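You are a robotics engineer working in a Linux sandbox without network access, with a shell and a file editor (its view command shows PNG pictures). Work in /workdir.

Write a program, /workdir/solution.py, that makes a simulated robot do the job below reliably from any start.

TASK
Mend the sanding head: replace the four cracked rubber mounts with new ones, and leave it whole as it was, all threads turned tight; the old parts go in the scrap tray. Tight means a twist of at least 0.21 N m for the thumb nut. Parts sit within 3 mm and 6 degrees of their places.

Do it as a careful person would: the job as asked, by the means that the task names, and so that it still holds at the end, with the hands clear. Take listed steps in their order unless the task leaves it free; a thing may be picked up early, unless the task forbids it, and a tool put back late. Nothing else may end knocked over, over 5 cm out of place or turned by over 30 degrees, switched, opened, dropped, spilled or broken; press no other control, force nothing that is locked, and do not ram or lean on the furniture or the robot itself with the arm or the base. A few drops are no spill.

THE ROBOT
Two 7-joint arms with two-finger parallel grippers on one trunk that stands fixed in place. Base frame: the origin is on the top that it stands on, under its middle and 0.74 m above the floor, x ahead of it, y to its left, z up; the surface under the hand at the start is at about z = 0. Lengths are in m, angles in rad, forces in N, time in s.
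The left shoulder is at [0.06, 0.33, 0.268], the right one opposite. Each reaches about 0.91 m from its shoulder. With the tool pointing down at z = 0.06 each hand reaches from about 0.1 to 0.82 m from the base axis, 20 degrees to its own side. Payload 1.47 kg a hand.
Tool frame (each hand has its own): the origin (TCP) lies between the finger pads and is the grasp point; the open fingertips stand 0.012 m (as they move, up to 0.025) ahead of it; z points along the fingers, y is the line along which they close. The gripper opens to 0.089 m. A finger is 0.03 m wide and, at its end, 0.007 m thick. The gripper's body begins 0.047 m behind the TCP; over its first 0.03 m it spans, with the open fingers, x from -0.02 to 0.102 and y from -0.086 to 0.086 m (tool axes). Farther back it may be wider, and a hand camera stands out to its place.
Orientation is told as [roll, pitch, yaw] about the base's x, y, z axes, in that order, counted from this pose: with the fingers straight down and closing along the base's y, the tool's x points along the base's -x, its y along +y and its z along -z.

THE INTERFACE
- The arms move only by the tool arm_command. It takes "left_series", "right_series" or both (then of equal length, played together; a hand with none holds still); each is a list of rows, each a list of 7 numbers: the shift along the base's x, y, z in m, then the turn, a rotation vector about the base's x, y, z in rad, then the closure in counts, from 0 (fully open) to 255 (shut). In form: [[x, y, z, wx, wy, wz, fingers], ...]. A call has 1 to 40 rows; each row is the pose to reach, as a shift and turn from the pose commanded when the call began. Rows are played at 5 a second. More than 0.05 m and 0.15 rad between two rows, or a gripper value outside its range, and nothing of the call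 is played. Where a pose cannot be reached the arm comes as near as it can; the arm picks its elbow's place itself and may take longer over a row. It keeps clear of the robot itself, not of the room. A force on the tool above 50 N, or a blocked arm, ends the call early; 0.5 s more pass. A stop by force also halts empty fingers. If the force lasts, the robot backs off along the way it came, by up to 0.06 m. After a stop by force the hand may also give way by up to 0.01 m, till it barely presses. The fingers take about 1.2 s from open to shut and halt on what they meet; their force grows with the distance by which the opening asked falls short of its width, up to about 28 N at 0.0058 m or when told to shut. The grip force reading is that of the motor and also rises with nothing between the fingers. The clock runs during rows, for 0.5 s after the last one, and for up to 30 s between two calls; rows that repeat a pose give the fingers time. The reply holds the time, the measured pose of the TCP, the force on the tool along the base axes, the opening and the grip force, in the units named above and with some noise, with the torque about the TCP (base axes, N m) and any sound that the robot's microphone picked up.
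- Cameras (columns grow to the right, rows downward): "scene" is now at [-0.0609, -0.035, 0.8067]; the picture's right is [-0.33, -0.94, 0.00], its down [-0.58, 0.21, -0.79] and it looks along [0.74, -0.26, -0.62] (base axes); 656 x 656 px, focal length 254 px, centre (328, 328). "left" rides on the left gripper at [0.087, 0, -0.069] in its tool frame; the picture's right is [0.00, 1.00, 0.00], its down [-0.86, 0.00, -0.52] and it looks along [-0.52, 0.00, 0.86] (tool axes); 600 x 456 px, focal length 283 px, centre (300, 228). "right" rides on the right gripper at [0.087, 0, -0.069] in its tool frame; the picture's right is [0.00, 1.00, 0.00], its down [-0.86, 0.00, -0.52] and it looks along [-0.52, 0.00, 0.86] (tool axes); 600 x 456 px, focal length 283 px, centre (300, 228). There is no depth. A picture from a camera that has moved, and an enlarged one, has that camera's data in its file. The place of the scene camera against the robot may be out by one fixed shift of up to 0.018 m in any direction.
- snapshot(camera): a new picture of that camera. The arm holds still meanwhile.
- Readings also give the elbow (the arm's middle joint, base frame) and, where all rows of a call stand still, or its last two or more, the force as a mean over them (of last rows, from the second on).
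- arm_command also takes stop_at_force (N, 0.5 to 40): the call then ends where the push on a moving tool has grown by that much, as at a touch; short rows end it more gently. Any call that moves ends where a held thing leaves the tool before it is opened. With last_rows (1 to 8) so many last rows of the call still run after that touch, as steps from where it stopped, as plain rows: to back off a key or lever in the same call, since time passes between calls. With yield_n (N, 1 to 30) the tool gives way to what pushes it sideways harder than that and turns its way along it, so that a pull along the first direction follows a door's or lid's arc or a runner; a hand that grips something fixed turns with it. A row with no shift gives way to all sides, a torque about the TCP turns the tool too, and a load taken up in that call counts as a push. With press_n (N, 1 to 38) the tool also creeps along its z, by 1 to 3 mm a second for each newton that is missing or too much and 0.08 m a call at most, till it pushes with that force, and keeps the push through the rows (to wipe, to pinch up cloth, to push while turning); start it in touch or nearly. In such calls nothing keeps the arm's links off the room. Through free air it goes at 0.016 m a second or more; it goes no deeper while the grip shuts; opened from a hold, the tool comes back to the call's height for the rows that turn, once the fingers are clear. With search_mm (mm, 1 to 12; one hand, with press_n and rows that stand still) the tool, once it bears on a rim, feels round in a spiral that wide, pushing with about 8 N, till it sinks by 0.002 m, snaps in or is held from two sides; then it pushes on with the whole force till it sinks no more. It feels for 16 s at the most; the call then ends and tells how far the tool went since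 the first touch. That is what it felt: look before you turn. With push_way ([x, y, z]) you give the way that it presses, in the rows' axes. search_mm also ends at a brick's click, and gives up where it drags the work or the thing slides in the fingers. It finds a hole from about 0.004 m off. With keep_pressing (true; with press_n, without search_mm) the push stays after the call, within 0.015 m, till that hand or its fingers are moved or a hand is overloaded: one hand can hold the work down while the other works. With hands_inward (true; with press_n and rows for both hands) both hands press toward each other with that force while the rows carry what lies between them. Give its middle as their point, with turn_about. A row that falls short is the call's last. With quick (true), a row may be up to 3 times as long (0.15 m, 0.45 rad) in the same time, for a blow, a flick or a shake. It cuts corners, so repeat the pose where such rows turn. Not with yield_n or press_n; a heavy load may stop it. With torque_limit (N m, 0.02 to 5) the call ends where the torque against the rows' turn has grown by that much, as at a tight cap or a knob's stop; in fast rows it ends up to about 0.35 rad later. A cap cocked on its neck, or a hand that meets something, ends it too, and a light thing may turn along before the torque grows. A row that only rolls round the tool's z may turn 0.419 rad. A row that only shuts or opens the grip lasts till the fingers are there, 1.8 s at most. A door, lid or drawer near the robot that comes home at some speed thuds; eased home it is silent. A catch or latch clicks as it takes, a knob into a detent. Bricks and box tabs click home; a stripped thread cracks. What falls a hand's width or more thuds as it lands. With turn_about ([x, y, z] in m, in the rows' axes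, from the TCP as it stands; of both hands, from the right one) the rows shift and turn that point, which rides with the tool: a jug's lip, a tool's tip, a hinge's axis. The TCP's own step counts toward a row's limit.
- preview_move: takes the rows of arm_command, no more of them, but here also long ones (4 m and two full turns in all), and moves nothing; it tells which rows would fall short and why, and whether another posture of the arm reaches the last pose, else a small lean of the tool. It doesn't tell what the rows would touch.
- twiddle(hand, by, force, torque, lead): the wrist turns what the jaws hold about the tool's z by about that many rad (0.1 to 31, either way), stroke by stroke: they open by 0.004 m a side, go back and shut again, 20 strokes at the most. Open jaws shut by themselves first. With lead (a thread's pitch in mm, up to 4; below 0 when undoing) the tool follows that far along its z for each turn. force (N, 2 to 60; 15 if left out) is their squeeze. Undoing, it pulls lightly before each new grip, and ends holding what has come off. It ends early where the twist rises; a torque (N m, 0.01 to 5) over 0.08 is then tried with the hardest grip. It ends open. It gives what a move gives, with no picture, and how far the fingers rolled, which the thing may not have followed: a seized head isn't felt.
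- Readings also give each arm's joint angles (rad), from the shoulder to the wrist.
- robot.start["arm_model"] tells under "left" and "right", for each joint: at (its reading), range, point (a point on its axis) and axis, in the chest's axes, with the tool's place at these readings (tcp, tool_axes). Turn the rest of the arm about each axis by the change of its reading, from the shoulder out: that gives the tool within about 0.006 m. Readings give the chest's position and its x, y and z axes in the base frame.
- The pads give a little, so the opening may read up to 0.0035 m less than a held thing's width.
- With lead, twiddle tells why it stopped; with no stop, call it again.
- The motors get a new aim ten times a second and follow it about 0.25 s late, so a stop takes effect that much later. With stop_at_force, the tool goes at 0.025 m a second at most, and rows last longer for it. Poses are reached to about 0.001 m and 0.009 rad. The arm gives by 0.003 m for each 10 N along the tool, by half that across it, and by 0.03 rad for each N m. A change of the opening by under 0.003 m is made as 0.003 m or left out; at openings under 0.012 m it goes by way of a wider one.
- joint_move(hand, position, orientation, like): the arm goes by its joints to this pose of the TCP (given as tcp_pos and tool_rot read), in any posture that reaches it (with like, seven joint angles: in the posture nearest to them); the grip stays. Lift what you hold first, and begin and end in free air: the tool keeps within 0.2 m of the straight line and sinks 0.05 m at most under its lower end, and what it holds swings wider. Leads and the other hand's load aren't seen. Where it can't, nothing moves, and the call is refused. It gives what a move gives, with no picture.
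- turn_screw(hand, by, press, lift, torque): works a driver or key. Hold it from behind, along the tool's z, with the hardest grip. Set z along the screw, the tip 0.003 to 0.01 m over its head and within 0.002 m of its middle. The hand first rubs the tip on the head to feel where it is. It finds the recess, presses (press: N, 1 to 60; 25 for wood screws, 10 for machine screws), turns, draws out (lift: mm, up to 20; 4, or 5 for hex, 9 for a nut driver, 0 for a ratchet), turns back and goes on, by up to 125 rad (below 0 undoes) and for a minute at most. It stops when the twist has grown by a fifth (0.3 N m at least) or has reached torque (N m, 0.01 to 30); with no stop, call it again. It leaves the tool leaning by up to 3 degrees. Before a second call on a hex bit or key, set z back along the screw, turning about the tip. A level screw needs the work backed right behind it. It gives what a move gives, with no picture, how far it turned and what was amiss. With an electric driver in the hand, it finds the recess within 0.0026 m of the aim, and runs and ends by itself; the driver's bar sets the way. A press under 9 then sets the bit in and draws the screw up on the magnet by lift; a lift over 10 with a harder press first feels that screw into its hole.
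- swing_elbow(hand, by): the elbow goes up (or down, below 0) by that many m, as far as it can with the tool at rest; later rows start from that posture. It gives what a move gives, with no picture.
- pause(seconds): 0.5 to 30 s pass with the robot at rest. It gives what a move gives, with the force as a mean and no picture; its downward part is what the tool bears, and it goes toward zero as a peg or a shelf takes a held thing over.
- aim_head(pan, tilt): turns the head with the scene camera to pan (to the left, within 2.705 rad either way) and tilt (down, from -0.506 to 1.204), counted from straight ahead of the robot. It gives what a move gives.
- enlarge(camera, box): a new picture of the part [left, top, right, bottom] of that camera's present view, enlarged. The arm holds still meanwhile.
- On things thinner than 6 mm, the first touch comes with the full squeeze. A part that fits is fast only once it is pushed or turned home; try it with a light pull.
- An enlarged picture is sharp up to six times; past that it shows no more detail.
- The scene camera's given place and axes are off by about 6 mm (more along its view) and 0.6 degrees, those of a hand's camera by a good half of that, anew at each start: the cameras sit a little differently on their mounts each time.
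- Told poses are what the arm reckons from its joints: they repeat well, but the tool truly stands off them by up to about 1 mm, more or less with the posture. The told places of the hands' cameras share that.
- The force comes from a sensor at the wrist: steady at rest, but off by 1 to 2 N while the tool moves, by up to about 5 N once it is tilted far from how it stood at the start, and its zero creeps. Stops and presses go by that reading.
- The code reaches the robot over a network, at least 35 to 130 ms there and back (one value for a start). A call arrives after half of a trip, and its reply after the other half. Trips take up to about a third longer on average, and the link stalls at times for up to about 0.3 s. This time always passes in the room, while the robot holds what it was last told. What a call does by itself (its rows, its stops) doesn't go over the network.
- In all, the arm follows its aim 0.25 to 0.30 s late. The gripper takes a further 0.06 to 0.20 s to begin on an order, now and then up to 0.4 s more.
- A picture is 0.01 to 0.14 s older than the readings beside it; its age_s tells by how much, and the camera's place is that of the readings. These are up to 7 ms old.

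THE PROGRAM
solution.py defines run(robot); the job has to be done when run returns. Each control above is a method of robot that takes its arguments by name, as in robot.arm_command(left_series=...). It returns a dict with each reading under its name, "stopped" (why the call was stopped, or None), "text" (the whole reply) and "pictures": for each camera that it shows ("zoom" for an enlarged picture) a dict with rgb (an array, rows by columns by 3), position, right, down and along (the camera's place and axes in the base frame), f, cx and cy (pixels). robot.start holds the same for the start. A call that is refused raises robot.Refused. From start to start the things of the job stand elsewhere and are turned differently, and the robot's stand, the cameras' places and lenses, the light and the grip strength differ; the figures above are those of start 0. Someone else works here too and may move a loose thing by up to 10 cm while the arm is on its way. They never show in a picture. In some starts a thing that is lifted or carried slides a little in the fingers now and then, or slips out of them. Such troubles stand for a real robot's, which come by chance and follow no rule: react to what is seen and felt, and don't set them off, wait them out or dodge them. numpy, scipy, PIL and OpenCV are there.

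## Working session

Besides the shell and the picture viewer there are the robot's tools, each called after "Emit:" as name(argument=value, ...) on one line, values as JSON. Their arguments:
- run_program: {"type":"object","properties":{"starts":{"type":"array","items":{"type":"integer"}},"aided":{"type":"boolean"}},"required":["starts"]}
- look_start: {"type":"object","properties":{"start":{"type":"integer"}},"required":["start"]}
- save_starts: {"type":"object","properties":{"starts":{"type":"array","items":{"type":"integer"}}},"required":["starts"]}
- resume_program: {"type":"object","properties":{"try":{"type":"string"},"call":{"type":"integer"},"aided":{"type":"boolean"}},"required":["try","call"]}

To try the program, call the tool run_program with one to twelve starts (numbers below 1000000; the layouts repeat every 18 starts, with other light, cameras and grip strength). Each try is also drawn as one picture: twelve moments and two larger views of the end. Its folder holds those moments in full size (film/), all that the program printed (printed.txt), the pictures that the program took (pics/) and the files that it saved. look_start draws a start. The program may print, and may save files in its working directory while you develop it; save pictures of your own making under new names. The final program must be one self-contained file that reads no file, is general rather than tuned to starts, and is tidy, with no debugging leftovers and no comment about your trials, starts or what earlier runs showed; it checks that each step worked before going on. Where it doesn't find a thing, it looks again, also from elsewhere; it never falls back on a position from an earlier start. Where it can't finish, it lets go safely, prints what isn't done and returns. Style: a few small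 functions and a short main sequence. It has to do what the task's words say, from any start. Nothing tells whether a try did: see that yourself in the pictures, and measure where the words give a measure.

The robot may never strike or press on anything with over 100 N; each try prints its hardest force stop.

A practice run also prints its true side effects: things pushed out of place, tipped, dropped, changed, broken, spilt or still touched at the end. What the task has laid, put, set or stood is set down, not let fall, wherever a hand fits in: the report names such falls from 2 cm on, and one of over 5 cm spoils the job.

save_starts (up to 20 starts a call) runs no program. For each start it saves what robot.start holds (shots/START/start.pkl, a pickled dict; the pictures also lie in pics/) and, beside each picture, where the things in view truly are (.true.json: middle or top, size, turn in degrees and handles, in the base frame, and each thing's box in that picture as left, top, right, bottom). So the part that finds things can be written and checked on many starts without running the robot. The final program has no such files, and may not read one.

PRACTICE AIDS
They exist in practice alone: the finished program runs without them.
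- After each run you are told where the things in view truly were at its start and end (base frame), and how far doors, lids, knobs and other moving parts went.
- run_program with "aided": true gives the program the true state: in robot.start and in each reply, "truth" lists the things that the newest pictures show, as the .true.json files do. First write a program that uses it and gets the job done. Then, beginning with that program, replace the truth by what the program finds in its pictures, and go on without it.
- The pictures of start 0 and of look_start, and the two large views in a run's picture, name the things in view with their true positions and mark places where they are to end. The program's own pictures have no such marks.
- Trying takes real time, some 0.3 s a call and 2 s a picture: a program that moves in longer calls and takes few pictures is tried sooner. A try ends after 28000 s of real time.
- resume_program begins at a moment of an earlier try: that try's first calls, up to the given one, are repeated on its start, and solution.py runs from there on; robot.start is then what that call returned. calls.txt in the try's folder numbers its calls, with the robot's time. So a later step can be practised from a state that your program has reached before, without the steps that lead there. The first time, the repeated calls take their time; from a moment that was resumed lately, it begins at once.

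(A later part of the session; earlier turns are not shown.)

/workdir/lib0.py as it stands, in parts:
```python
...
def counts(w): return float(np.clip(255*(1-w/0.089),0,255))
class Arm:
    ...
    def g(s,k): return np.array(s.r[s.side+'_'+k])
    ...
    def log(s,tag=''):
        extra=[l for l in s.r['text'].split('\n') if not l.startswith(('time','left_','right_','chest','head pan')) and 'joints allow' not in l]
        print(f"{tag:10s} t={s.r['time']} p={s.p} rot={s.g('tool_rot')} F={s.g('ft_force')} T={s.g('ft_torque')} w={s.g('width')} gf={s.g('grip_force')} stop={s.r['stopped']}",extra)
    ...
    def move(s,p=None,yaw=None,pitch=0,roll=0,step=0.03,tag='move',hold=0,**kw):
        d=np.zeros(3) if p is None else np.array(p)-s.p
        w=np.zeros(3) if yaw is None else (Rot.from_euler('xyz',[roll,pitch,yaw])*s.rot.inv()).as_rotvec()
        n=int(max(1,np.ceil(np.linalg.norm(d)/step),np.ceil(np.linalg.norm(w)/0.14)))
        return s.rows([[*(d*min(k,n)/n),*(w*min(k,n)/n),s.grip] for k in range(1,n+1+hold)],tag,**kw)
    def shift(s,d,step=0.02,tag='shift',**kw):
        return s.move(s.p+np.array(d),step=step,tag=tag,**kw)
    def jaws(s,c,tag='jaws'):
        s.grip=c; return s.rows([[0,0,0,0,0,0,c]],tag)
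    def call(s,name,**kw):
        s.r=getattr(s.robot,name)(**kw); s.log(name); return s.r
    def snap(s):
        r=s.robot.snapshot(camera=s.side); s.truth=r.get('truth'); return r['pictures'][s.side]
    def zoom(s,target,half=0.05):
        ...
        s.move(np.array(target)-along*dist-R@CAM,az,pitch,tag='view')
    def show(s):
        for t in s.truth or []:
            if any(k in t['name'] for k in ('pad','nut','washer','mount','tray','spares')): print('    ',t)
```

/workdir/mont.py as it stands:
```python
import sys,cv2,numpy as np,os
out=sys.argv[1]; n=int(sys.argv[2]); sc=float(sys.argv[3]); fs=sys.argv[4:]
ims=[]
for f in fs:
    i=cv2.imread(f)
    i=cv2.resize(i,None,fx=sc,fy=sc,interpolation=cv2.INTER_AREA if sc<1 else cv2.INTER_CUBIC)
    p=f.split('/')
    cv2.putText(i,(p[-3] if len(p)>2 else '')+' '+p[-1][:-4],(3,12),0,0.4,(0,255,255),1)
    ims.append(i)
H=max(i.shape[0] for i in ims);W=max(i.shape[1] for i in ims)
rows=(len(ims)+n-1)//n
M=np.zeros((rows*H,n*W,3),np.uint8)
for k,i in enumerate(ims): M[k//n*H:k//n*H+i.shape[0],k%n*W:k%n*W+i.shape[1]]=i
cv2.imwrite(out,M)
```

View /tmp/a.png

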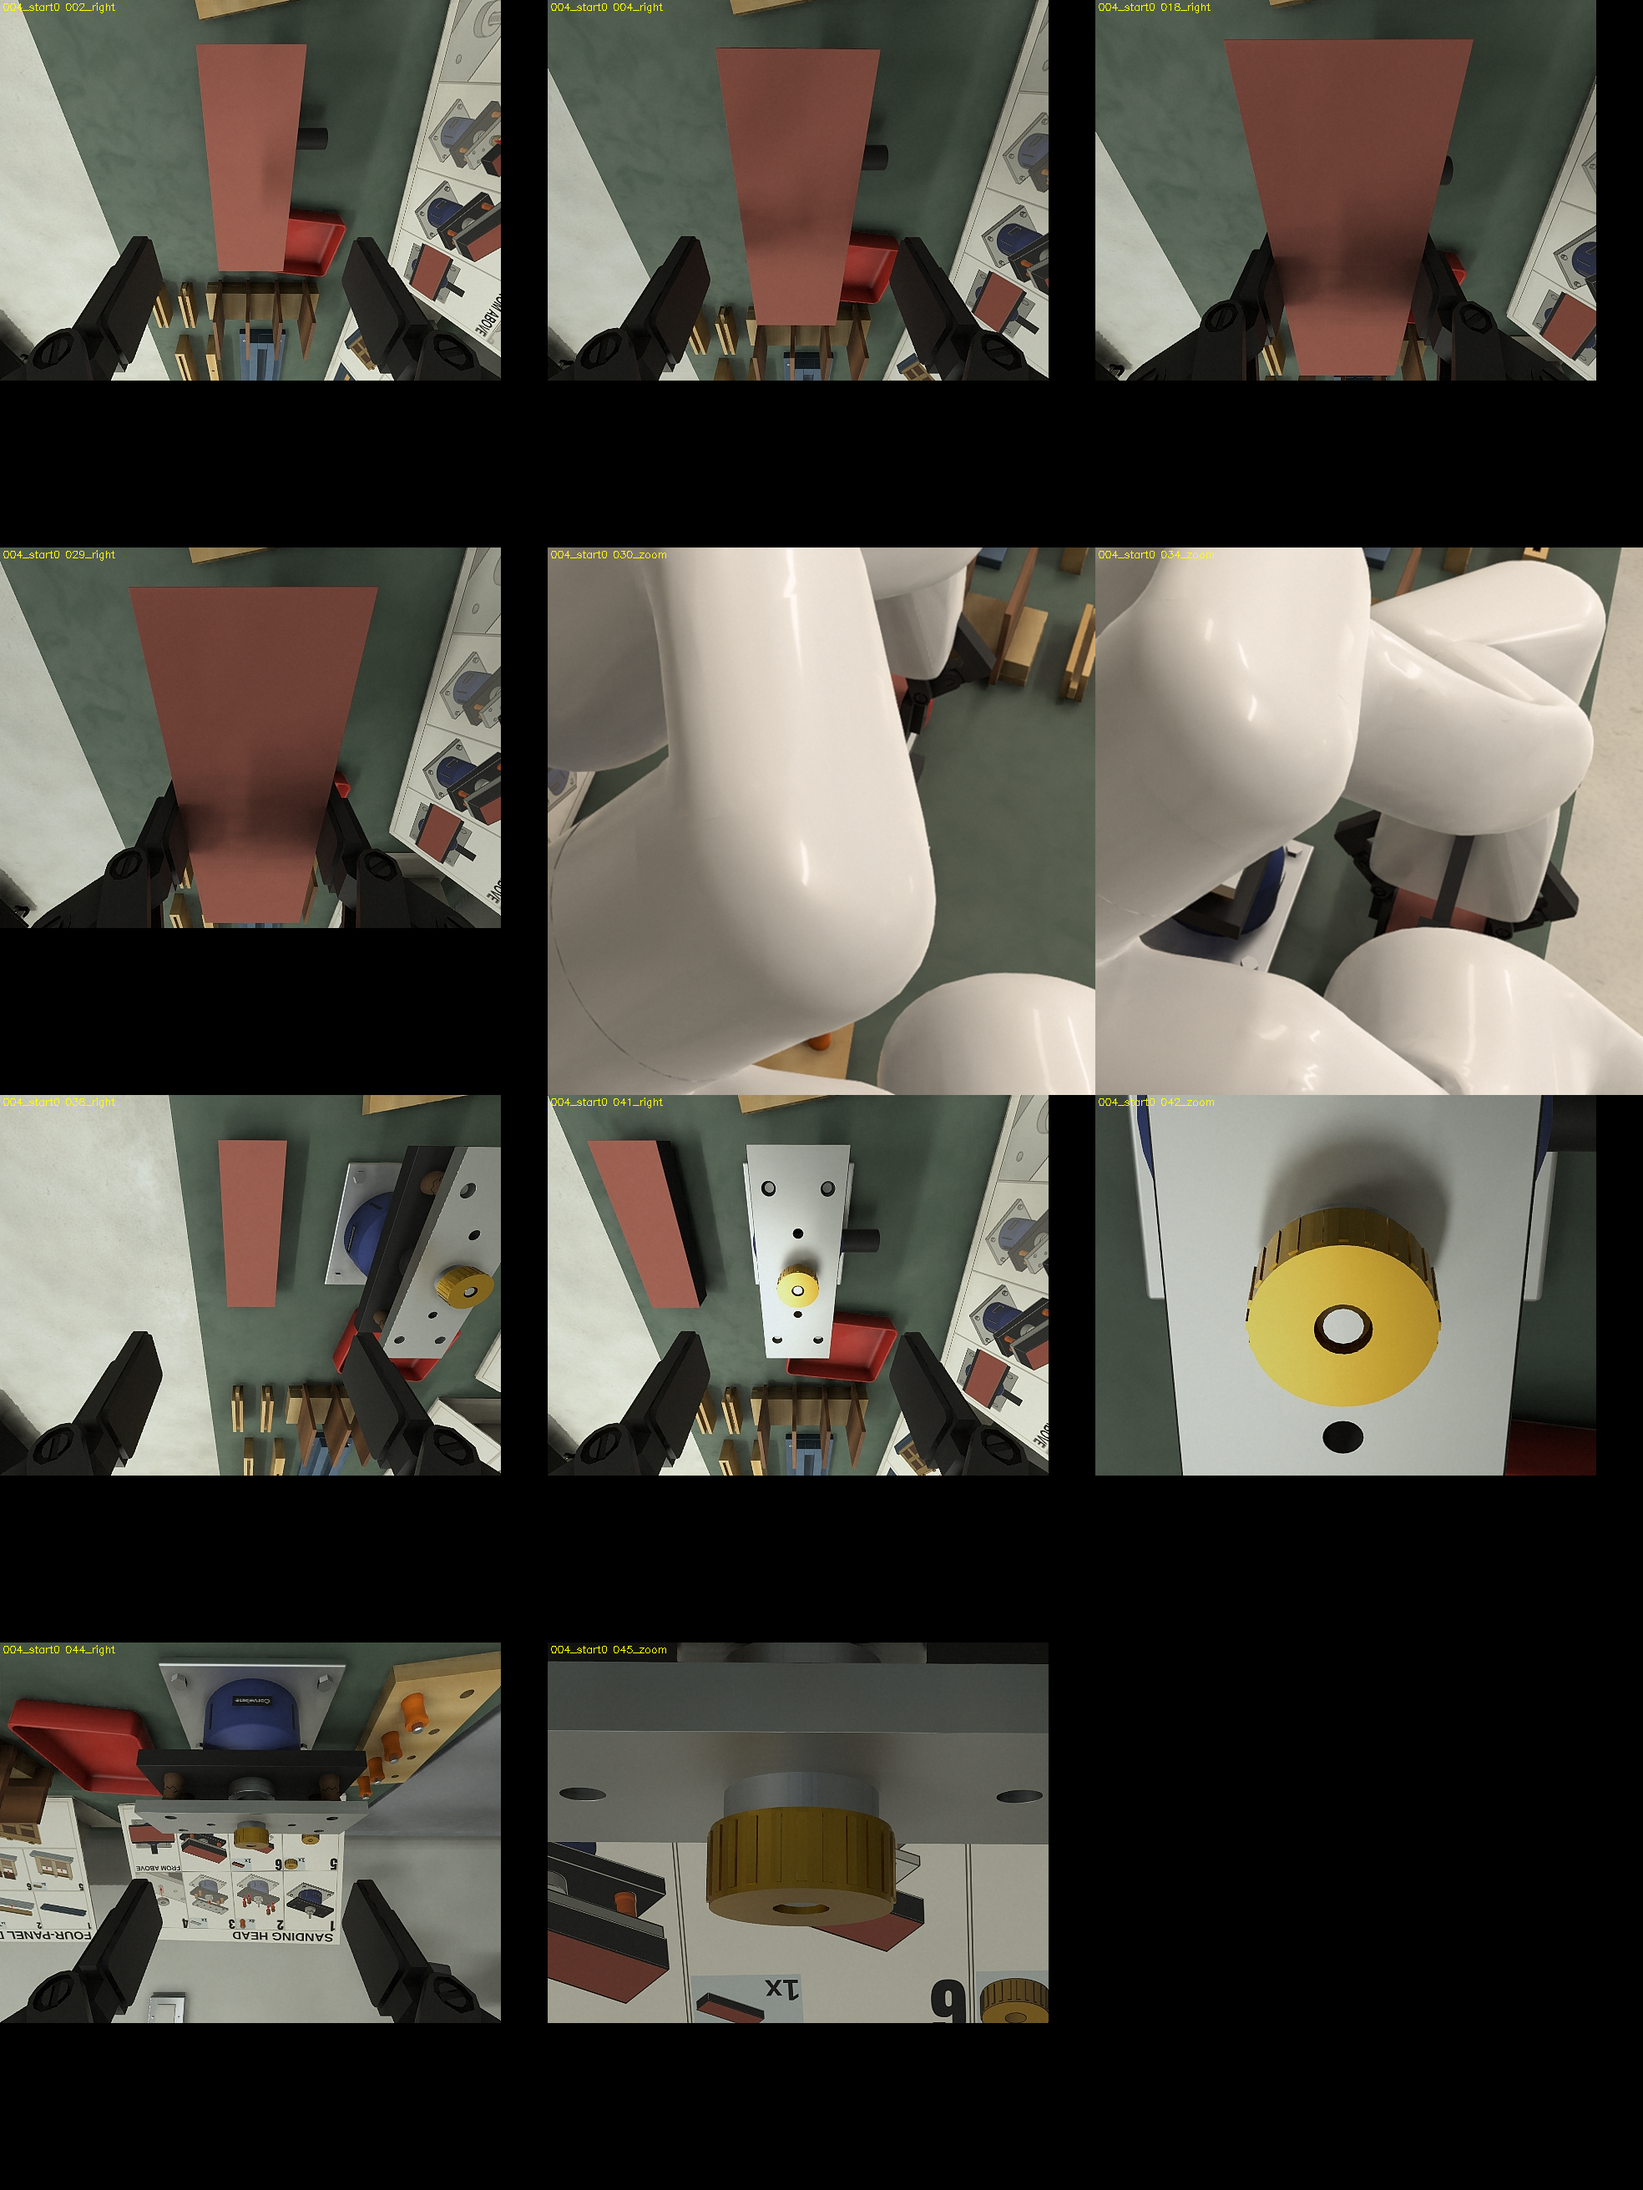

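```bash
cd /workdir; tail -12 runs/004_start0/calls.txt; cat > e2.py <<'EOF'
def run(robot):
    a=Arm(robot,'right')
    H=np.array([0.5056,-0.4137,0]); Y=-np.pi/4
    U=np.array([np.cos(Y),np.sin(Y),0]);V=np.array([-np.sin(Y),np.cos(Y),0]);Z=np.array([0,0,1.])
    P=H+0.14*V*0-0.055*U
    a.move(P+0.16*Z,Y)
    for w in (0.0,0.016,0.026,0.036,0.046):
        a.jaws(counts(w) if w else 250)
        a.move(P+0.143*Z,Y)
        a.move(P+0.12*Z,Y,step=0.002,stop_at_force=3)
        a.move(P+0.15*Z,Y)
    a.move(H+0.165*Z,Y)
    a.move(H+0.145*Z,Y,step=0.01)
    a.move(H+0.145*Z,Y,step=0.01)
    a.jaws(255)
    a.zoom(H+0.13*Z,0.03)
    a.call('twiddle',hand='right',by=-20,lead=-1.0)
    a.zoom(H+0.13*Z,0.03); a.show()
EOF
cat lib0.py e2.py > solution.py
```

```text
28 27.1 s arm_command
29 27.1 s enlarge
30 28.8 s arm_command
31 30.2 s arm_command
32 32.0 s arm_command
33 32.0 s snapshot
34 33.6 s arm_command
35 33.7 s snapshot
36 33.7 s enlarge
37 36.9 s arm_command
38 37.0 s snapshot
39 37.0 s enlarge
```

Emit:
resume_program(try="004_start0", call=34, aided=true)

```text
start 0: the program ran to its end; ended at 127 s after 28 calls; force stops 0; side effects: none; picture: runs/005_start0/film.png
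truly, at the start (base frame, m): new rubber mount middle [0.39, -0.343, 0.028], turned -35.0 degrees; new rubber mount middle [0.416, -0.307, 0.028], turned -35.0 degrees; new rubber mount middle [0.442, -0.27, 0.028], turned -35.0 degrees; new rubber mount middle [0.469, -0.233, 0.028], turned -35.0 degrees; pad plate middle [0.506, -0.414, 0.109], turned -45.0 degrees; sanding pad middle [0.506, -0.414, 0.124], turned -45.0 degrees; cracked rubber mount middle [0.449, -0.383, 0.092], turned -45.0 degrees; cracked rubber mount middle [0.474, -0.357, 0.092], turned -45.0 degrees; cracked rubber mount middle [0.537, -0.47, 0.092], turned -45.0 degrees; scrap tray top [0.667, -0.493, 0.004], turned 127.0 degrees; spares block middle [0.413, -0.277, 0.008], turned -35.0 degrees; leaflet middle [0.743, -0.223, 0.133], turned -38.0 degrees; scrap tray middle [0.667, -0.493, 0.015], turned 127.0 degrees
truly, at the end (base frame, m): new rubber mount middle [0.39, -0.343, 0.028], turned -35.0 degrees; new rubber mount middle [0.416, -0.307, 0.028], turned -35.0 degrees; new rubber mount middle [0.442, -0.27, 0.028], turned -35.0 degrees; new rubber mount middle [0.469, -0.233, 0.028], turned -35.0 degrees; pad plate middle [0.506, -0.414, 0.109], turned -45.0 degrees; thick washer middle [0.506, -0.414, 0.117], turned -45.0 degrees; thumb nut middle [0.506, -0.414, 0.13], turned -95.0 degrees; sanding pad middle [0.4, -0.519, 0.017], turned -45.0 degrees; cracked rubber mount middle [0.449, -0.383, 0.092], turned -45.0 degrees; cracked rubber mount middle [0.474, -0.357, 0.092], turned -45.0 degrees; cracked rubber mount middle [0.562, -0.445, 0.092], turned -45.0 degrees; scrap tray top [0.667, -0.493, 0.004], turned 127.0 degrees; spares block middle [0.413, -0.277,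 0.008], turned -35.0 degrees; scrap tray middle [0.667, -0.493, 0.015], turned 127.0 degrees; leaflet middle [0.743, -0.223, 0.133], turned -38.0 degrees; walnut panel middle [0.732, -0.647, 0.047], turned -45.0 degrees
 -0.4145  0.1446] rot=[-0.002  0.003 -0.791] F=[-2.3 -2.9  0.9] T=[ 0.02  0.03 -0.01] w=0.0281 gf=27.9 stop=None []
twiddle    t=126.9 p=[ 0.5049 -0.4145  0.1471] rot=[ 0.011 -0.009 -1.653] F=[-0.4 -0.1 -0.2] T=[ 0.02 -0.06  0.  ] w=0.0421 gf=0.0 stop=None ['fingers rolled: -17.977', 'strokes: 6']
     {'name': 'new rubber mount', 'centre': [0.39, -0.343, 0.028], 'size': [0.016, 0.016, 0.036], 'yaw': -35.0, 'tilt': 0, 'foot_top_z': [0.01, 0.046]}
     {'name': 'new rubber mount', 'centre': [0.416, -0.307, 0.028], 'size': [0.016, 0.016, 0.036], 'yaw': -35.0, 'tilt': 0, 'foot_top_z': [0.01, 0.046]}
     {'name': 'new rubber mount', 'centre': [0.442, -0.27, 0.028], 'size': [0.016, 0.016, 0.036], 'yaw': -35.0, 'tilt': 0, 'foot_top_z': [0.01, 0.046]}
     {'name': 'new rubber mount', 'centre': [0.469, -0.233, 0.028], 'size': [0.016, 0.016, 0.036], 'yaw': -35.0, 'tilt': 0, 'foot_top_z': [0.01, 0.046]}
     {'name': 'pad plate', 'centre': [0.506, -0.414, 0.109], 'size': [0.17, 0.058, 0.01], 'yaw': -45.0, 'tilt': 0, 'foot_top_z': [0.104, 0.114]}
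     {'name': 'thick washer', 'centre': [0.506, -0.414, 0.117], 'size': [0.024, 0.024, 0.006], 'yaw': -45.0, 'tilt': 0, 'foot_top_z': [0.114, 0.12]}
     {'name': 'thumb nut', 'centre': [0.506, -0.414, 0.13], 'size': [0.028, 0.028, 0.012], 'yaw': -95.0, 'tilt': 0, 'foot_top_z': [0.124, 0.136]}
     {'name': 'sanding pad', 'centre': [0.4, -0.519, 0.017], 'size': [0.174, 0.058, 0.034], 'yaw': -45.0, 'tilt': 0, 'foot_top_z': [0.0, 0.034]}
     {'name': 'cracked rubber mount', 'centre': [0.449, -0.383, 0.092], 'size': [0.016, 0.016, 0.036], 'yaw': -45.0, 'tilt': 0, 'foot_top_z': [0.074, 0.11]}
     {'name': 'cracked rubber mount', 'centre': [0.474, -0.357, 0.092], 'size': [0.016, 0.016, 0.036], 'yaw': -45.0, 'tilt': 0, 'foot_top_z': [0.074, 0.11]}
     {'name': 'cracked rubber mount', 'centre': [0.537, -0.47, 0.092], 'size': [0.016, 0.016, 0.036], 'yaw': -45.0, 'tilt': 0, 'foot_top_z': [0.074, 0.11]}
     {'name': 'scrap tray', 'top': [0.667, -0.493, 0.004], 'size': [0.104, 0.134], 'yaw': 127.0}
     {'name': 'spares block', 'centre': [0.413, -0.277, 0.008], 'size': [0.08, 0.176, 0.016], 'yaw': -35.0, 'tilt': 0, 'foot_top_z': [0.0, 0.016]}
     {'name': 'scrap tray', 'centre': [0.667, -0.493, 0.015], 'size': [0.11, 0.14, 0.03], 'yaw': 127.0, 'tilt': 0, 'foot_top_z': [0.0, 0.03]}
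     {'name': 'walnut panel', 'centre': [0.732, -0.647, 0.047], 'size': [0.116, 0.006, 0.078], 'yaw': -45.0, 'tilt': 0, 'foot_top_z': [0.008, 0.086]}
```

```bash
cd /workdir; sed -i 's/ stop={s.r\[.stopped.\]}"/"/; s/extra=\[l for l/extra=[l[:110] for l/' lib0.py; python3 - <<'EOF'
s=open('/workdir/lib0.py').read()
s=s[:s.index("    def show(s):")]+'''    def show(s,keys=('pad','nut','washer','mount')):
        print('   TRUTH','; '.join(f"{t['name'][:9]} {t['centre']} y{t['yaw']} t{t['tilt']}" for t in s.truth or [] if 'centre' in t and any(k in t['name'] for k in keys)))
'''
open('/workdir/lib0.py','w').write(s)
EOF
grep -v "^     {" runs/005_start0/printed.txt | cut -c1-190;  tail -5 runs/005_start0/calls.txt; python3 mont.py /tmp/a.png 3 0.7 $(ls runs/005_start0/pics/*zoom.png | tail -2)
```

```text
move       t=34.8 p=[ 0.4664 -0.3758  0.16  ] rot=[ 0.004  0.001 -0.786] F=[0.2 0.1 0.3] T=[-0.02  0.03  0.  ] w=0.0888 gf=0.0 stop=None []
jaws       t=36.8 p=[ 0.4666 -0.3757  0.16  ] rot=[ 0.004  0.003 -0.786] F=[ 0.4 -0.1  0.3] T=[ 0.02  0.06 -0.01] w=0.0016 gf=0.1 stop=None []
move       t=37.5 p=[ 0.4668 -0.3751  0.1429] rot=[-0.005 -0.002 -0.785] F=[ 0.2 -0.1  0.3] T=[0.02 0.03 0.  ] w=0.0016 gf=0.1 stop=None []
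move       t=39.0 p=[ 0.4668 -0.3747  0.1387] rot=[-0.005  0.    -0.785] F=[-0.1 -0.3  0.7] T=[0.04 0.03 0.  ] w=0.0016 gf=0.1 stop=stopped in row 4 (right hand): the force on the tool chang
move       t=39.7 p=[ 0.4667 -0.3747  0.1497] rot=[ 0.003  0.002 -0.786] F=[ 0.3 -0.4  0.4] T=[ 0.06  0.05 -0.01] w=0.0016 gf=0.1 stop=None []
jaws       t=40.9 p=[ 0.4666 -0.3748  0.1496] rot=[ 0.003  0.002 -0.786] F=[ 0.3 -0.4  0.4] T=[ 0.06  0.06 -0.01] w=0.0157 gf=0.0 stop=None []
move       t=41.7 p=[ 0.467  -0.3747  0.1431] rot=[ 0.003  0.004 -0.786] F=[-0.1 -0.2  0.1] T=[0.04 0.   0.  ] w=0.0157 gf=0.1 stop=None []
move       t=43.0 p=[ 0.4668 -0.3751  0.1394] rot=[ 0.    -0.009 -0.785] F=[ 0.  -0.2  0.7] T=[0.02 0.03 0.  ] w=0.0157 gf=0.1 stop=stopped in row 4 (right hand): the force on the tool chang
move       t=43.8 p=[ 0.4667 -0.3742  0.1499] rot=[-0.004 -0.002 -0.785] F=[ 0.1 -0.2  0.3] T=[0.02 0.01 0.  ] w=0.0157 gf=0.1 stop=None []
jaws       t=45.0 p=[ 0.4667 -0.3743  0.1497] rot=[ 0.006  0.001 -0.786] F=[ 0.2 -0.2  0.2] T=[ 0.03  0.03 -0.01] w=0.0257 gf=0.0 stop=None []
move       t=45.8 p=[ 0.4669 -0.3742  0.1433] rot=[-0.007  0.007 -0.784] F=[0.2 0.  0.4] T=[0.   0.03 0.  ] w=0.0257 gf=0.0 stop=None []
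move       t=47.1 p=[ 0.4668 -0.3751  0.1394] rot=[-0.007  0.005 -0.786] F=[ 0.1 -0.2  0.7] T=[ 0.    0.03 -0.01] w=0.0257 gf=0.1 stop=stopped in row 4 (right hand): the force on the tool ch
move       t=47.9 p=[ 0.4666 -0.3746  0.1495] rot=[-0.003 -0.004 -0.785] F=[0.2 0.  0.1] T=[0.01 0.04 0.  ] w=0.0257 gf=0.1 stop=None []
jaws       t=49.1 p=[ 0.4666 -0.3746  0.1495] rot=[ 0.005  0.002 -0.785] F=[-0.1 -0.2 -0.2] T=[ 0.03 -0.02  0.  ] w=0.0356 gf=0.1 stop=None []
move       t=49.8 p=[ 0.4668 -0.3747  0.1431] rot=[-0.003 -0.002 -0.785] F=[ 0.2 -0.1  0.3] T=[0.02 0.03 0.  ] w=0.0356 gf=0.0 stop=None []
move       t=51.3 p=[ 0.4667 -0.3746  0.1387] rot=[-0.002 -0.002 -0.785] F=[-0.2 -0.5  0.9] T=[0.06 0.02 0.01] w=0.0356 gf=0.0 stop=stopped in row 4 (right hand): the force on the tool chang
move       t=52.0 p=[ 0.467  -0.3746  0.1498] rot=[-0.002 -0.003 -0.783] F=[-0.1  0.   0.4] T=[ 0.   -0.01  0.  ] w=0.0356 gf=0.0 stop=None []
jaws       t=53.2 p=[ 0.4672 -0.3746  0.1499] rot=[-0.002 -0.003 -0.783] F=[-0.1  0.   0.3] T=[ 0.   -0.01  0.  ] w=0.0456 gf=0.0 stop=None []
move       t=54.0 p=[ 0.4664 -0.3745  0.1426] rot=[ 0.005  0.    -0.783] F=[-0.2 -0.5  0.3] T=[ 0.08 -0.04  0.  ] w=0.0456 gf=0.1 stop=None []
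move       t=55.5 p=[ 0.4663 -0.3751  0.1376] rot=[ 0.005  0.    -0.783] F=[-0.3 -0.2  0.8] T=[ 0.04 -0.01  0.  ] w=0.0456 gf=0.2 stop=stopped in row 5 (right hand): the force on the tool ch
move       t=56.3 p=[ 0.4665 -0.3744  0.1504] rot=[-0.003 -0.005 -0.784] F=[-0.2 -0.4  0.1] T=[ 0.05 -0.02  0.  ] w=0.0456 gf=0.0 stop=None []
move       t=57.2 p=[ 0.5061 -0.4138  0.1643] rot=[ 0.002  0.009 -0.786] F=[0.2 0.5 0.4] T=[-0.05  0.02 -0.01] w=0.0456 gf=0.0 stop=None []
move       t=58.3 p=[ 0.5053 -0.4146  0.1456] rot=[-0.002 -0.005 -0.789] F=[-0.1 -0.3  0.4] T=[0.04 0.   0.  ] w=0.0456 gf=0.2 stop=None []
move       t=59.1 p=[ 0.5053 -0.4136  0.1444] rot=[-0.002 -0.005 -0.787] F=[-0.3 -0.3  0.3] T=[ 0.05 -0.05  0.  ] w=0.0456 gf=0.0 stop=None []
jaws       t=60.5 p=[ 0.5049 -0.4145  0.1446] rot=[-0.002  0.003 -0.791] F=[-2.3 -2.9  0.9] T=[ 0.02  0.03 -0.01] w=0.0281 gf=27.9 stop=None []
twiddle    t=126.9 p=[ 0.5049 -0.4145  0.1471] rot=[ 0.011 -0.009 -1.653] F=[-0.4 -0.1 -0.2] T=[ 0.02 -0.06  0.  ] w=0.0421 gf=0.0 stop=None ['fingers rolled: -17.977', 'strokes: 6']
58 59.1 s arm_command
59 60.5 s arm_command
60 60.5 s enlarge
61 126.9 s twiddle
62 127.0 s enlarge
```

View /tmp/a.png

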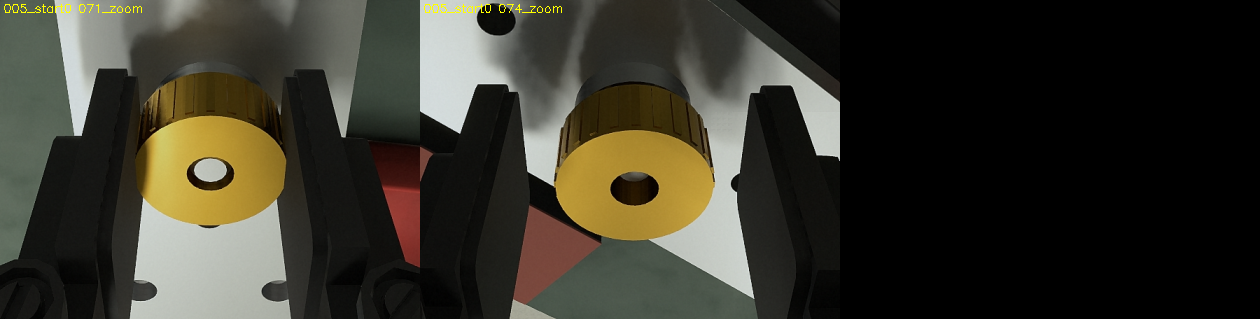

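```bash
cd /workdir; cat > e3.py <<'EOF'
def run(robot):
    a=Arm(robot,'right',counts(0.042))
    H=np.array([0.5056,-0.4137,0]); Y=-np.pi/4
    U=np.array([np.cos(Y),np.sin(Y),0]);V=np.array([-np.sin(Y),np.cos(Y),0]);Z=np.array([0,0,1.])
    a.move(H+0.148*Z,Y)
    for k in range(4):
        a.call('twiddle',hand='right',by=-20,lead=-1.5)
        a.zoom(H+0.135*Z,0.03); a.show(('nut',))
        if a.g('width')<0.031: break
    a.grip=255
    a.shift([0,0,0.03])
    a.move(a.p,Y)
    a.zoom(H+0.135*Z,0.04); a.show(('nut','washer'))
    P=H-0.15*V-0.15*U
    a.move(P+0.18*Z,Y)
    a.move(P+0.04*Z,Y)
    a.move(P+0.02*Z,Y,step=0.002,stop_at_force=3)
    a.jaws(counts(0.04))
    a.move(P+0.1*Z,Y)
    a.zoom(P,0.03); a.show(('nut','washer'))
    a.move(P+0.18*Z,Y)
    a.move(H+0.18*Z,Y)
    a.zoom(H+0.12*Z,0.03); a.show(('nut','washer'))
    a.move(H+0.143*Z,Y)
    a.move(H+0.13*Z,Y,step=0.002,stop_at_force=3)
    a.shift([0,0,0.001])
    a.jaws(255)
    a.zoom(H+0.12*Z,0.03); a.show(('nut','washer'))
    a.shift([0,0,0.03],step=0.005)
    a.zoom(H+0.135*Z,0.03); a.show(('nut','washer'))
    P=H-0.15*V+0.15*U
    a.move(P+0.18*Z,Y)
    a.move(P+0.04*Z,Y)
    a.move(P+0.02*Z,Y,step=0.002,stop_at_force=3)
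    a.jaws(counts(0.04))
    a.move(P+0.1*Z,Y)
    a.zoom(P,0.03); a.show(('nut','washer'))
    a.move(P+0.18*Z,Y)
    a.move(H+0.18*Z,Y)
    a.snap()
EOF
cat lib0.py e3.py > solution.py
```

```text
(no output)
```

Emit:
resume_program(try="005_start0", call=61, aided=true)

```text
start 0: the program ran to its end; ended at 269 s after 33 calls; force stops 0; side effects: none; picture: runs/006_start0/film.png
truly, at the start (base frame, m): new rubber mount middle [0.39, -0.343, 0.028], turned -35.0 degrees; new rubber mount middle [0.416, -0.307, 0.028], turned -35.0 degrees; new rubber mount middle [0.442, -0.27, 0.028], turned -35.0 degrees; new rubber mount middle [0.469, -0.233, 0.028], turned -35.0 degrees; pad plate middle [0.506, -0.414, 0.109], turned -45.0 degrees; sanding pad middle [0.506, -0.414, 0.124], turned -45.0 degrees; cracked rubber mount middle [0.449, -0.383, 0.092], turned -45.0 degrees; cracked rubber mount middle [0.474, -0.357, 0.092], turned -45.0 degrees; cracked rubber mount middle [0.537, -0.47, 0.092], turned -45.0 degrees; scrap tray top [0.667, -0.493, 0.004], turned 127.0 degrees; spares block middle [0.413, -0.277, 0.008], turned -35.0 degrees; leaflet middle [0.743, -0.223, 0.133], turned -38.0 degrees; scrap tray middle [0.667, -0.493, 0.015], turned 127.0 degrees
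truly, at the end (base frame, m): new rubber mount middle [0.39, -0.343, 0.028], turned -35.0 degrees; new rubber mount middle [0.416, -0.307, 0.028], turned -35.0 degrees; new rubber mount middle [0.442, -0.27, 0.028], turned -35.0 degrees; new rubber mount middle [0.469, -0.233, 0.028], turned -35.0 degrees; pad plate middle [0.506, -0.414, 0.109], turned -45.0 degrees; thick washer middle [0.506, -0.548, 0.003], turned -7.0 degrees; thumb nut middle [0.294, -0.413, 0.006], turned 89.0 degrees; sanding pad middle [0.4, -0.519, 0.017], turned -45.0 degrees; cracked rubber mount middle [0.449, -0.383, 0.092], turned -45.0 degrees; cracked rubber mount middle [0.474, -0.357, 0.092], turned -45.0 degrees; scrap tray top [0.667, -0.493, 0.004], turned 127.0 degrees; spares block middle [0.413, -0.277, 0.008], turned -35.0 degrees; scrap tray middle [0.667, -0.493, 0.015], turned 127.0 degrees; leaflet middle [0.743, -0.223, 0.133], turned -38.0 degrees; walnut panel middle [0.732, -0.647, 0.047], turned -45.0 degrees; walnut panel middle [0.767, -0.612, 0.047], turned -45.0 degrees
0.5 -0.1] T=[ 0.06 -0.11 -0.01] w=0.0405 gf=0.1 []
   TRUTH thick was [0.506, -0.414, 0.117] y-45.0 t0; thumb nut [0.294, -0.413, 0.006] y89.0 t0; walnut pa [0.732, -0.647, 0.047] y-45.0 t0
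move       t=250.4 p=[ 0.5052 -0.4125  0.143 ] rot=[ 0.007  0.002 -0.791] F=[-0.4 -0.6  0.1] T=[ 0.09 -0.05  0.  ] w=0.0405 gf=0.0 []
move       t=251.9 p=[ 0.505  -0.4139  0.138 ] rot=[ 0.002  0.    -0.792] F=[-0.9 -0.4  0.4] T=[ 0.06 -0.12 -0.01] w=0.0405 gf=0.1 ['stopped in row 5 (right hand): the force on the tool changed by as much as was asked; the commanded pose now l']
shift      t=252.6 p=[ 0.5049 -0.4139  0.1388] rot=[ 0.002  0.    -0.791] F=[-0.5 -0.6 -0.1] T=[ 0.09 -0.08  0.  ] w=0.0405 gf=0.0 []
jaws       t=254.0 p=[ 0.505  -0.414   0.1389] rot=[ 0.002  0.    -0.791] F=[-0.7 -0.8  0.2] T=[ 0.1  -0.07  0.  ] w=0.024 gf=28.0 []
   TRUTH thick was [0.506, -0.413, 0.117] y-45.0 t0; thumb nut [0.294, -0.413, 0.006] y89.0 t0; walnut pa [0.732, -0.647, 0.047] y-45.0 t0
shift      t=255.8 p=[ 0.5048 -0.4136  0.1691] rot=[ 0.002 -0.002 -0.791] F=[-0.9 -0.3 -0.3] T=[ 0.05 -0.13  0.  ] w=0.024 gf=28.0 []
   TRUTH thick was [0.506, -0.413, 0.147] y-45.0 t0; thumb nut [0.294, -0.413, 0.006] y89.0 t0
move       t=257.9 p=[ 0.5055 -0.5926  0.1777] rot=[ 0.001  0.    -0.787] F=[-0.5 -0.4  0.2] T=[ 0.06 -0.08  0.  ] w=0.0 gf=20.2 ['heard: thud', 'stopped in row 7 (right hand): the held thing left the tool; the commanded pose is now the measured one']
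move       t=259.6 p=[ 0.5057 -0.6256  0.0391] rot=[ 0.    -0.002 -0.789] F=[-0.7 -0.4  0. ] T=[ 0.05 -0.09  0.  ] w=0.0 gf=19.6 []
move       t=262.3 p=[ 0.506  -0.6259  0.0243] rot=[ 0.    -0.002 -0.781] F=[-0.5 -0.1  0.6] T=[ 0.05 -0.04 -0.01] w=0.0 gf=20.2 ['stopped in row 10 (right hand): the force on the tool changed by as much as was asked; the commanded pose now ']
jaws       t=263.9 p=[ 0.5059 -0.6259  0.0242] rot=[ 0.    -0.002 -0.781] F=[-0.7 -0.4  0.1] T=[ 0.06 -0.09  0.  ] w=0.04 gf=0.1 []
move       t=265.0 p=[ 0.5055 -0.6256  0.0998] rot=[-0.002  0.004 -0.789] F=[-0.4 -0.3 -0.2] T=[ 0.05 -0.06  0.  ] w=0.04 gf=0.1 []
   TRUTH thick was [0.506, -0.548, 0.003] y-7.0 t0; thumb nut [0.294, -0.413, 0.006] y89.0 t0; walnut pa [0.696, -0.682, 0.047] y-45.0 t0
move       t=266.4 p=[ 0.5058 -0.6255  0.1811] rot=[ 0.004 -0.002 -0.779] F=[-0.6 -0.2  0.2] T=[ 0.04 -0.09 -0.01] w=0.04 gf=0.1 []
move       t=268.6 p=[ 0.505  -0.414   0.1788] rot=[-0.002 -0.002 -0.789] F=[-0.4 -0.6  0. ] T=[ 0.1  -0.07  0.  ] w=0.04 gf=0.1 []
```

```bash
cd /workdir; head -22 runs/006_start0/printed.txt | cut -c1-250;  tail -33 runs/006_start0/calls.txt | tr '\n' ';'; python3 mont.py /tmp/a.png 4 0.6 $(ls runs/006_start0/pics/*.png | tail -10)
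```

```text
move       t=128.9 p=[ 0.5055 -0.4139  0.1481] rot=[ 0.     0.    -0.787] F=[-0.7  0.  -0.3] T=[-0.01 -0.1   0.  ] w=0.0421 gf=0.0 []
twiddle    t=203.6 p=[ 0.5054 -0.4151  0.1508] rot=[ 0.005 -0.012 -0.796] F=[-0.7 -0.1 -0.2] T=[ 0.02 -0.11  0.  ] w=0.0413 gf=0.1 ['fingers rolled: -15.708', 'strokes: 6']
   TRUTH thumb nut [0.506, -0.414, 0.133] y88.0 t0
twiddle    t=234.7 p=[ 0.5049 -0.4156  0.1568] rot=[ 0.005 -0.014 -0.793] F=[-0.6 -0.5 -0.8] T=[ 0.06 -0.09  0.  ] w=0.0273 gf=28.0 ['fingers rolled: -6.283', 'strokes: 3', 'stopped: it has come off its thread and is still held']
   TRUTH thumb nut [0.505, -0.414, 0.139] y88.0 t1
shift      t=235.9 p=[ 0.5049 -0.4157  0.1871] rot=[ 0.005 -0.012 -0.792] F=[-0.8 -0.1 -0.6] T=[ 0.03 -0.1   0.  ] w=0.0273 gf=28.3 []
move       t=236.7 p=[ 0.5054 -0.4152  0.1871] rot=[ 0.002 -0.005 -0.784] F=[-0.7 -0.3 -0.8] T=[ 0.05 -0.11  0.  ] w=0.0273 gf=27.8 []
   TRUTH thick was [0.506, -0.414, 0.117] y-45.0 t0; thumb nut [0.506, -0.414, 0.169] y89.0 t1; walnut pa [0.732, -0.647, 0.047] y-45.0 t0
move       t=238.9 p=[ 0.2928 -0.4133  0.1796] rot=[-0.002  0.002 -0.782] F=[-0.5 -0.5 -1. ] T=[ 0.09 -0.06  0.  ] w=0.0273 gf=27.9 []
move       t=240.9 p=[ 0.2931 -0.4143  0.0402] rot=[-0.002  0.004 -0.783] F=[-0.9 -0.6 -0.5] T=[ 0.09 -0.12  0.  ] w=0.0273 gf=28.2 []
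move       t=243.6 p=[ 0.2942 -0.4131  0.025 ] rot=[ 0.    -0.002 -0.789] F=[-0.8 -0.9  0. ] T=[ 0.08 -0.13  0.  ] w=0.0273 gf=27.5 ['stopped in row 10 (right hand): the force on the tool changed by as much as was asked; the commanded pose now ']
jaws       t=244.8 p=[ 0.2941 -0.4131  0.025 ] rot=[ 0.    -0.002 -0.789] F=[-1.  -0.6 -0.3] T=[ 0.09 -0.14  0.  ] w=0.0405 gf=0.0 []
move       t=245.9 p=[ 0.2931 -0.4145  0.1004] rot=[ 0.002 -0.003 -0.789] F=[-0.7 -0.8 -0.5] T=[ 0.13 -0.09 -0.01] w=0.0405 gf=0.0 []
   TRUTH thick was [0.506, -0.414, 0.117] y-45.0 t0; thumb nut [0.294, -0.413, 0.006] y89.0 t0
move       t=247.2 p=[ 0.2943 -0.4128  0.1797] rot=[ 0.    0.   -0.78] F=[-0.6 -0.3 -0.3] T=[ 0.05 -0.09 -0.01] w=0.0405 gf=0.1 []
move       t=249.3 p=[ 0.5058 -0.415   0.1801] rot=[-0.004  0.005 -0.782] F=[-0.8 -0.5 -0.1] T=[ 0.06 -0.11 -0.01] w=0.0405 gf=0.1 []
   TRUTH thick was [0.506, -0.414, 0.117] y-45.0 t0; thumb nut [0.294, -0.413, 0.006] y89.0 t0; walnut pa [0.732, -0.647, 0.047] y-45.0 t0
move       t=250.4 p=[ 0.5052 -0.4125  0.143 ] rot=[ 0.007  0.002 -0.791] F=[-0.4 -0.6  0.1] T=[ 0.09 -0.05  0.  ] w=0.0405 gf=0.0 []
move       t=251.9 p=[ 0.505  -0.4139  0.138 ] rot=[ 0.002  0.    -0.792] F=[-0.9 -0.4  0.4] T=[ 0.06 -0.12 -0.01] w=0.0405 gf=0.1 ['stopped in row 5 (right hand): the force on the tool changed by as much as was asked; the commanded pose now l']
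shift      t=252.6 p=[ 0.5049 -0.4139  0.1388] rot=[ 0.002  0.    -0.791] F=[-0.5 -0.6 -0.1] T=[ 0.09 -0.08  0.  ] w=0.0405 gf=0.0 []
jaws       t=254.0 p=[ 0.505  -0.414   0.1389] rot=[ 0.002  0.    -0.791] F=[-0.7 -0.8  0.2] T=[ 0.1  -0.07  0.  ] w=0.024 gf=28.0 []
   TRUTH thick was [0.506, -0.413, 0.117] y-45.0 t0; thumb nut [0.294, -0.413, 0.006] y89.0 t0; walnut pa [0.732, -0.647, 0.047] y-45.0 t0
62 128.9 s arm_command;63 203.6 s twiddle;64 203.7 s enlarge;65 234.7 s twiddle;66 234.7 s enlarge;67 235.9 s arm_command;68 236.7 s arm_command;69 236.8 s enlarge;70 238.9 s arm_command;71 240.9 s arm_command;72 243.6 s arm_command;73 244.8 s arm_command;74 245.9 s arm_command;75 246.0 s enlarge;76 247.2 s arm_command;77 249.3 s arm_command;78 249.4 s enlarge;79 250.4 s arm_command;80 251.9 s arm_command;81 252.6 s arm_command;82 254.0 s arm_command;83 254.1 s enlarge;84 255.8 s arm_command;85 255.9 s enlarge;86 257.9 s arm_command;87 259.6 s arm_command;88 262.3 s arm_command;89 263.9 s arm_command;90 265.0 s arm_command;91 265.1 s enlarge;92 266.4 s arm_command;93 268.6 s arm_command;94 268.6 s snapshot;
```

View /tmp/a.png

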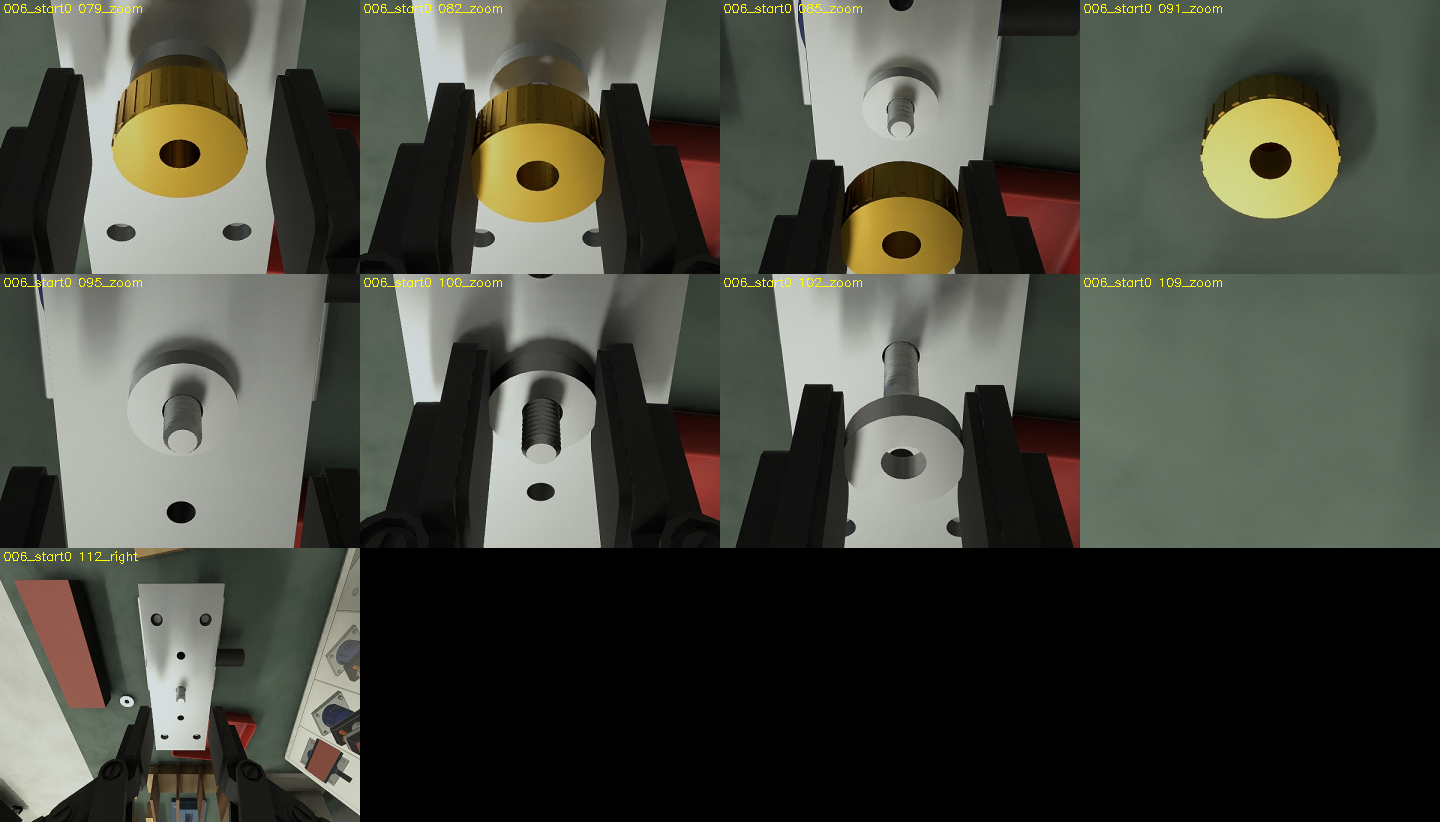

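```bash
cd /workdir; sed -i "s/any(k in t\['name'\] for k in keys)/'walnut' not in t['name'] and any(k in t['name'] for k in keys)/" lib0.py; cat > e4.py <<'EOF'
def run(robot):
    a=Arm(robot,'right',counts(0.04))
    H=np.array([0.5056,-0.4137,0]); Y=-np.pi/4
    U=np.array([np.cos(Y),np.sin(Y),0]);V=np.array([-np.sin(Y),np.cos(Y),0]);Z=np.array([0,0,1.])
    a.jaws(counts(0.075))
    a.move(H+0.124*Z,Y,step=0.015)
    a.move(H+0.124*Z,Y,step=0.015)
    a.jaws(255)
    a.snap()
    for k in range(3): a.shift([0,0,0.003])
    a.shift([0,0,0.04],step=0.005)
    a.snap(); a.show(('plate',))
    P=H-0.095*V-0.0*U
    P=H-0.15*V+0.17*U
    a.move(P+0.18*Z,Y)
    a.move(P+0.04*Z,Y)
    a.move(P+0.01*Z,Y,step=0.002,stop_at_force=3)
    a.jaws(counts(0.075))
    a.move(P+0.16*Z,Y)
    a.snap(); a.show(('plate',))
    a.move(H+0.16*Z,Y)
    a.snap(); a.show(('cracked',))
    M=H-0.0625*U-0.018*V
    a.zoom(M+0.09*Z,0.03)
    a.jaws(counts(0.026))
    a.move(M+0.15*Z,Y)
    a.move(M+0.114*Z,Y,step=0.005,stop_at_force=4)
    a.jaws(255)
    a.zoom(M+0.095*Z,0.03)
    for k in range(4): a.shift([0,0,0.003])
    a.shift([0,0,0.015],step=0.005)
    a.zoom(M+0.1*Z,0.03); a.show(('cracked',))
EOF
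cat lib0.py e4.py > solution.py
```

```text
(no output)
```

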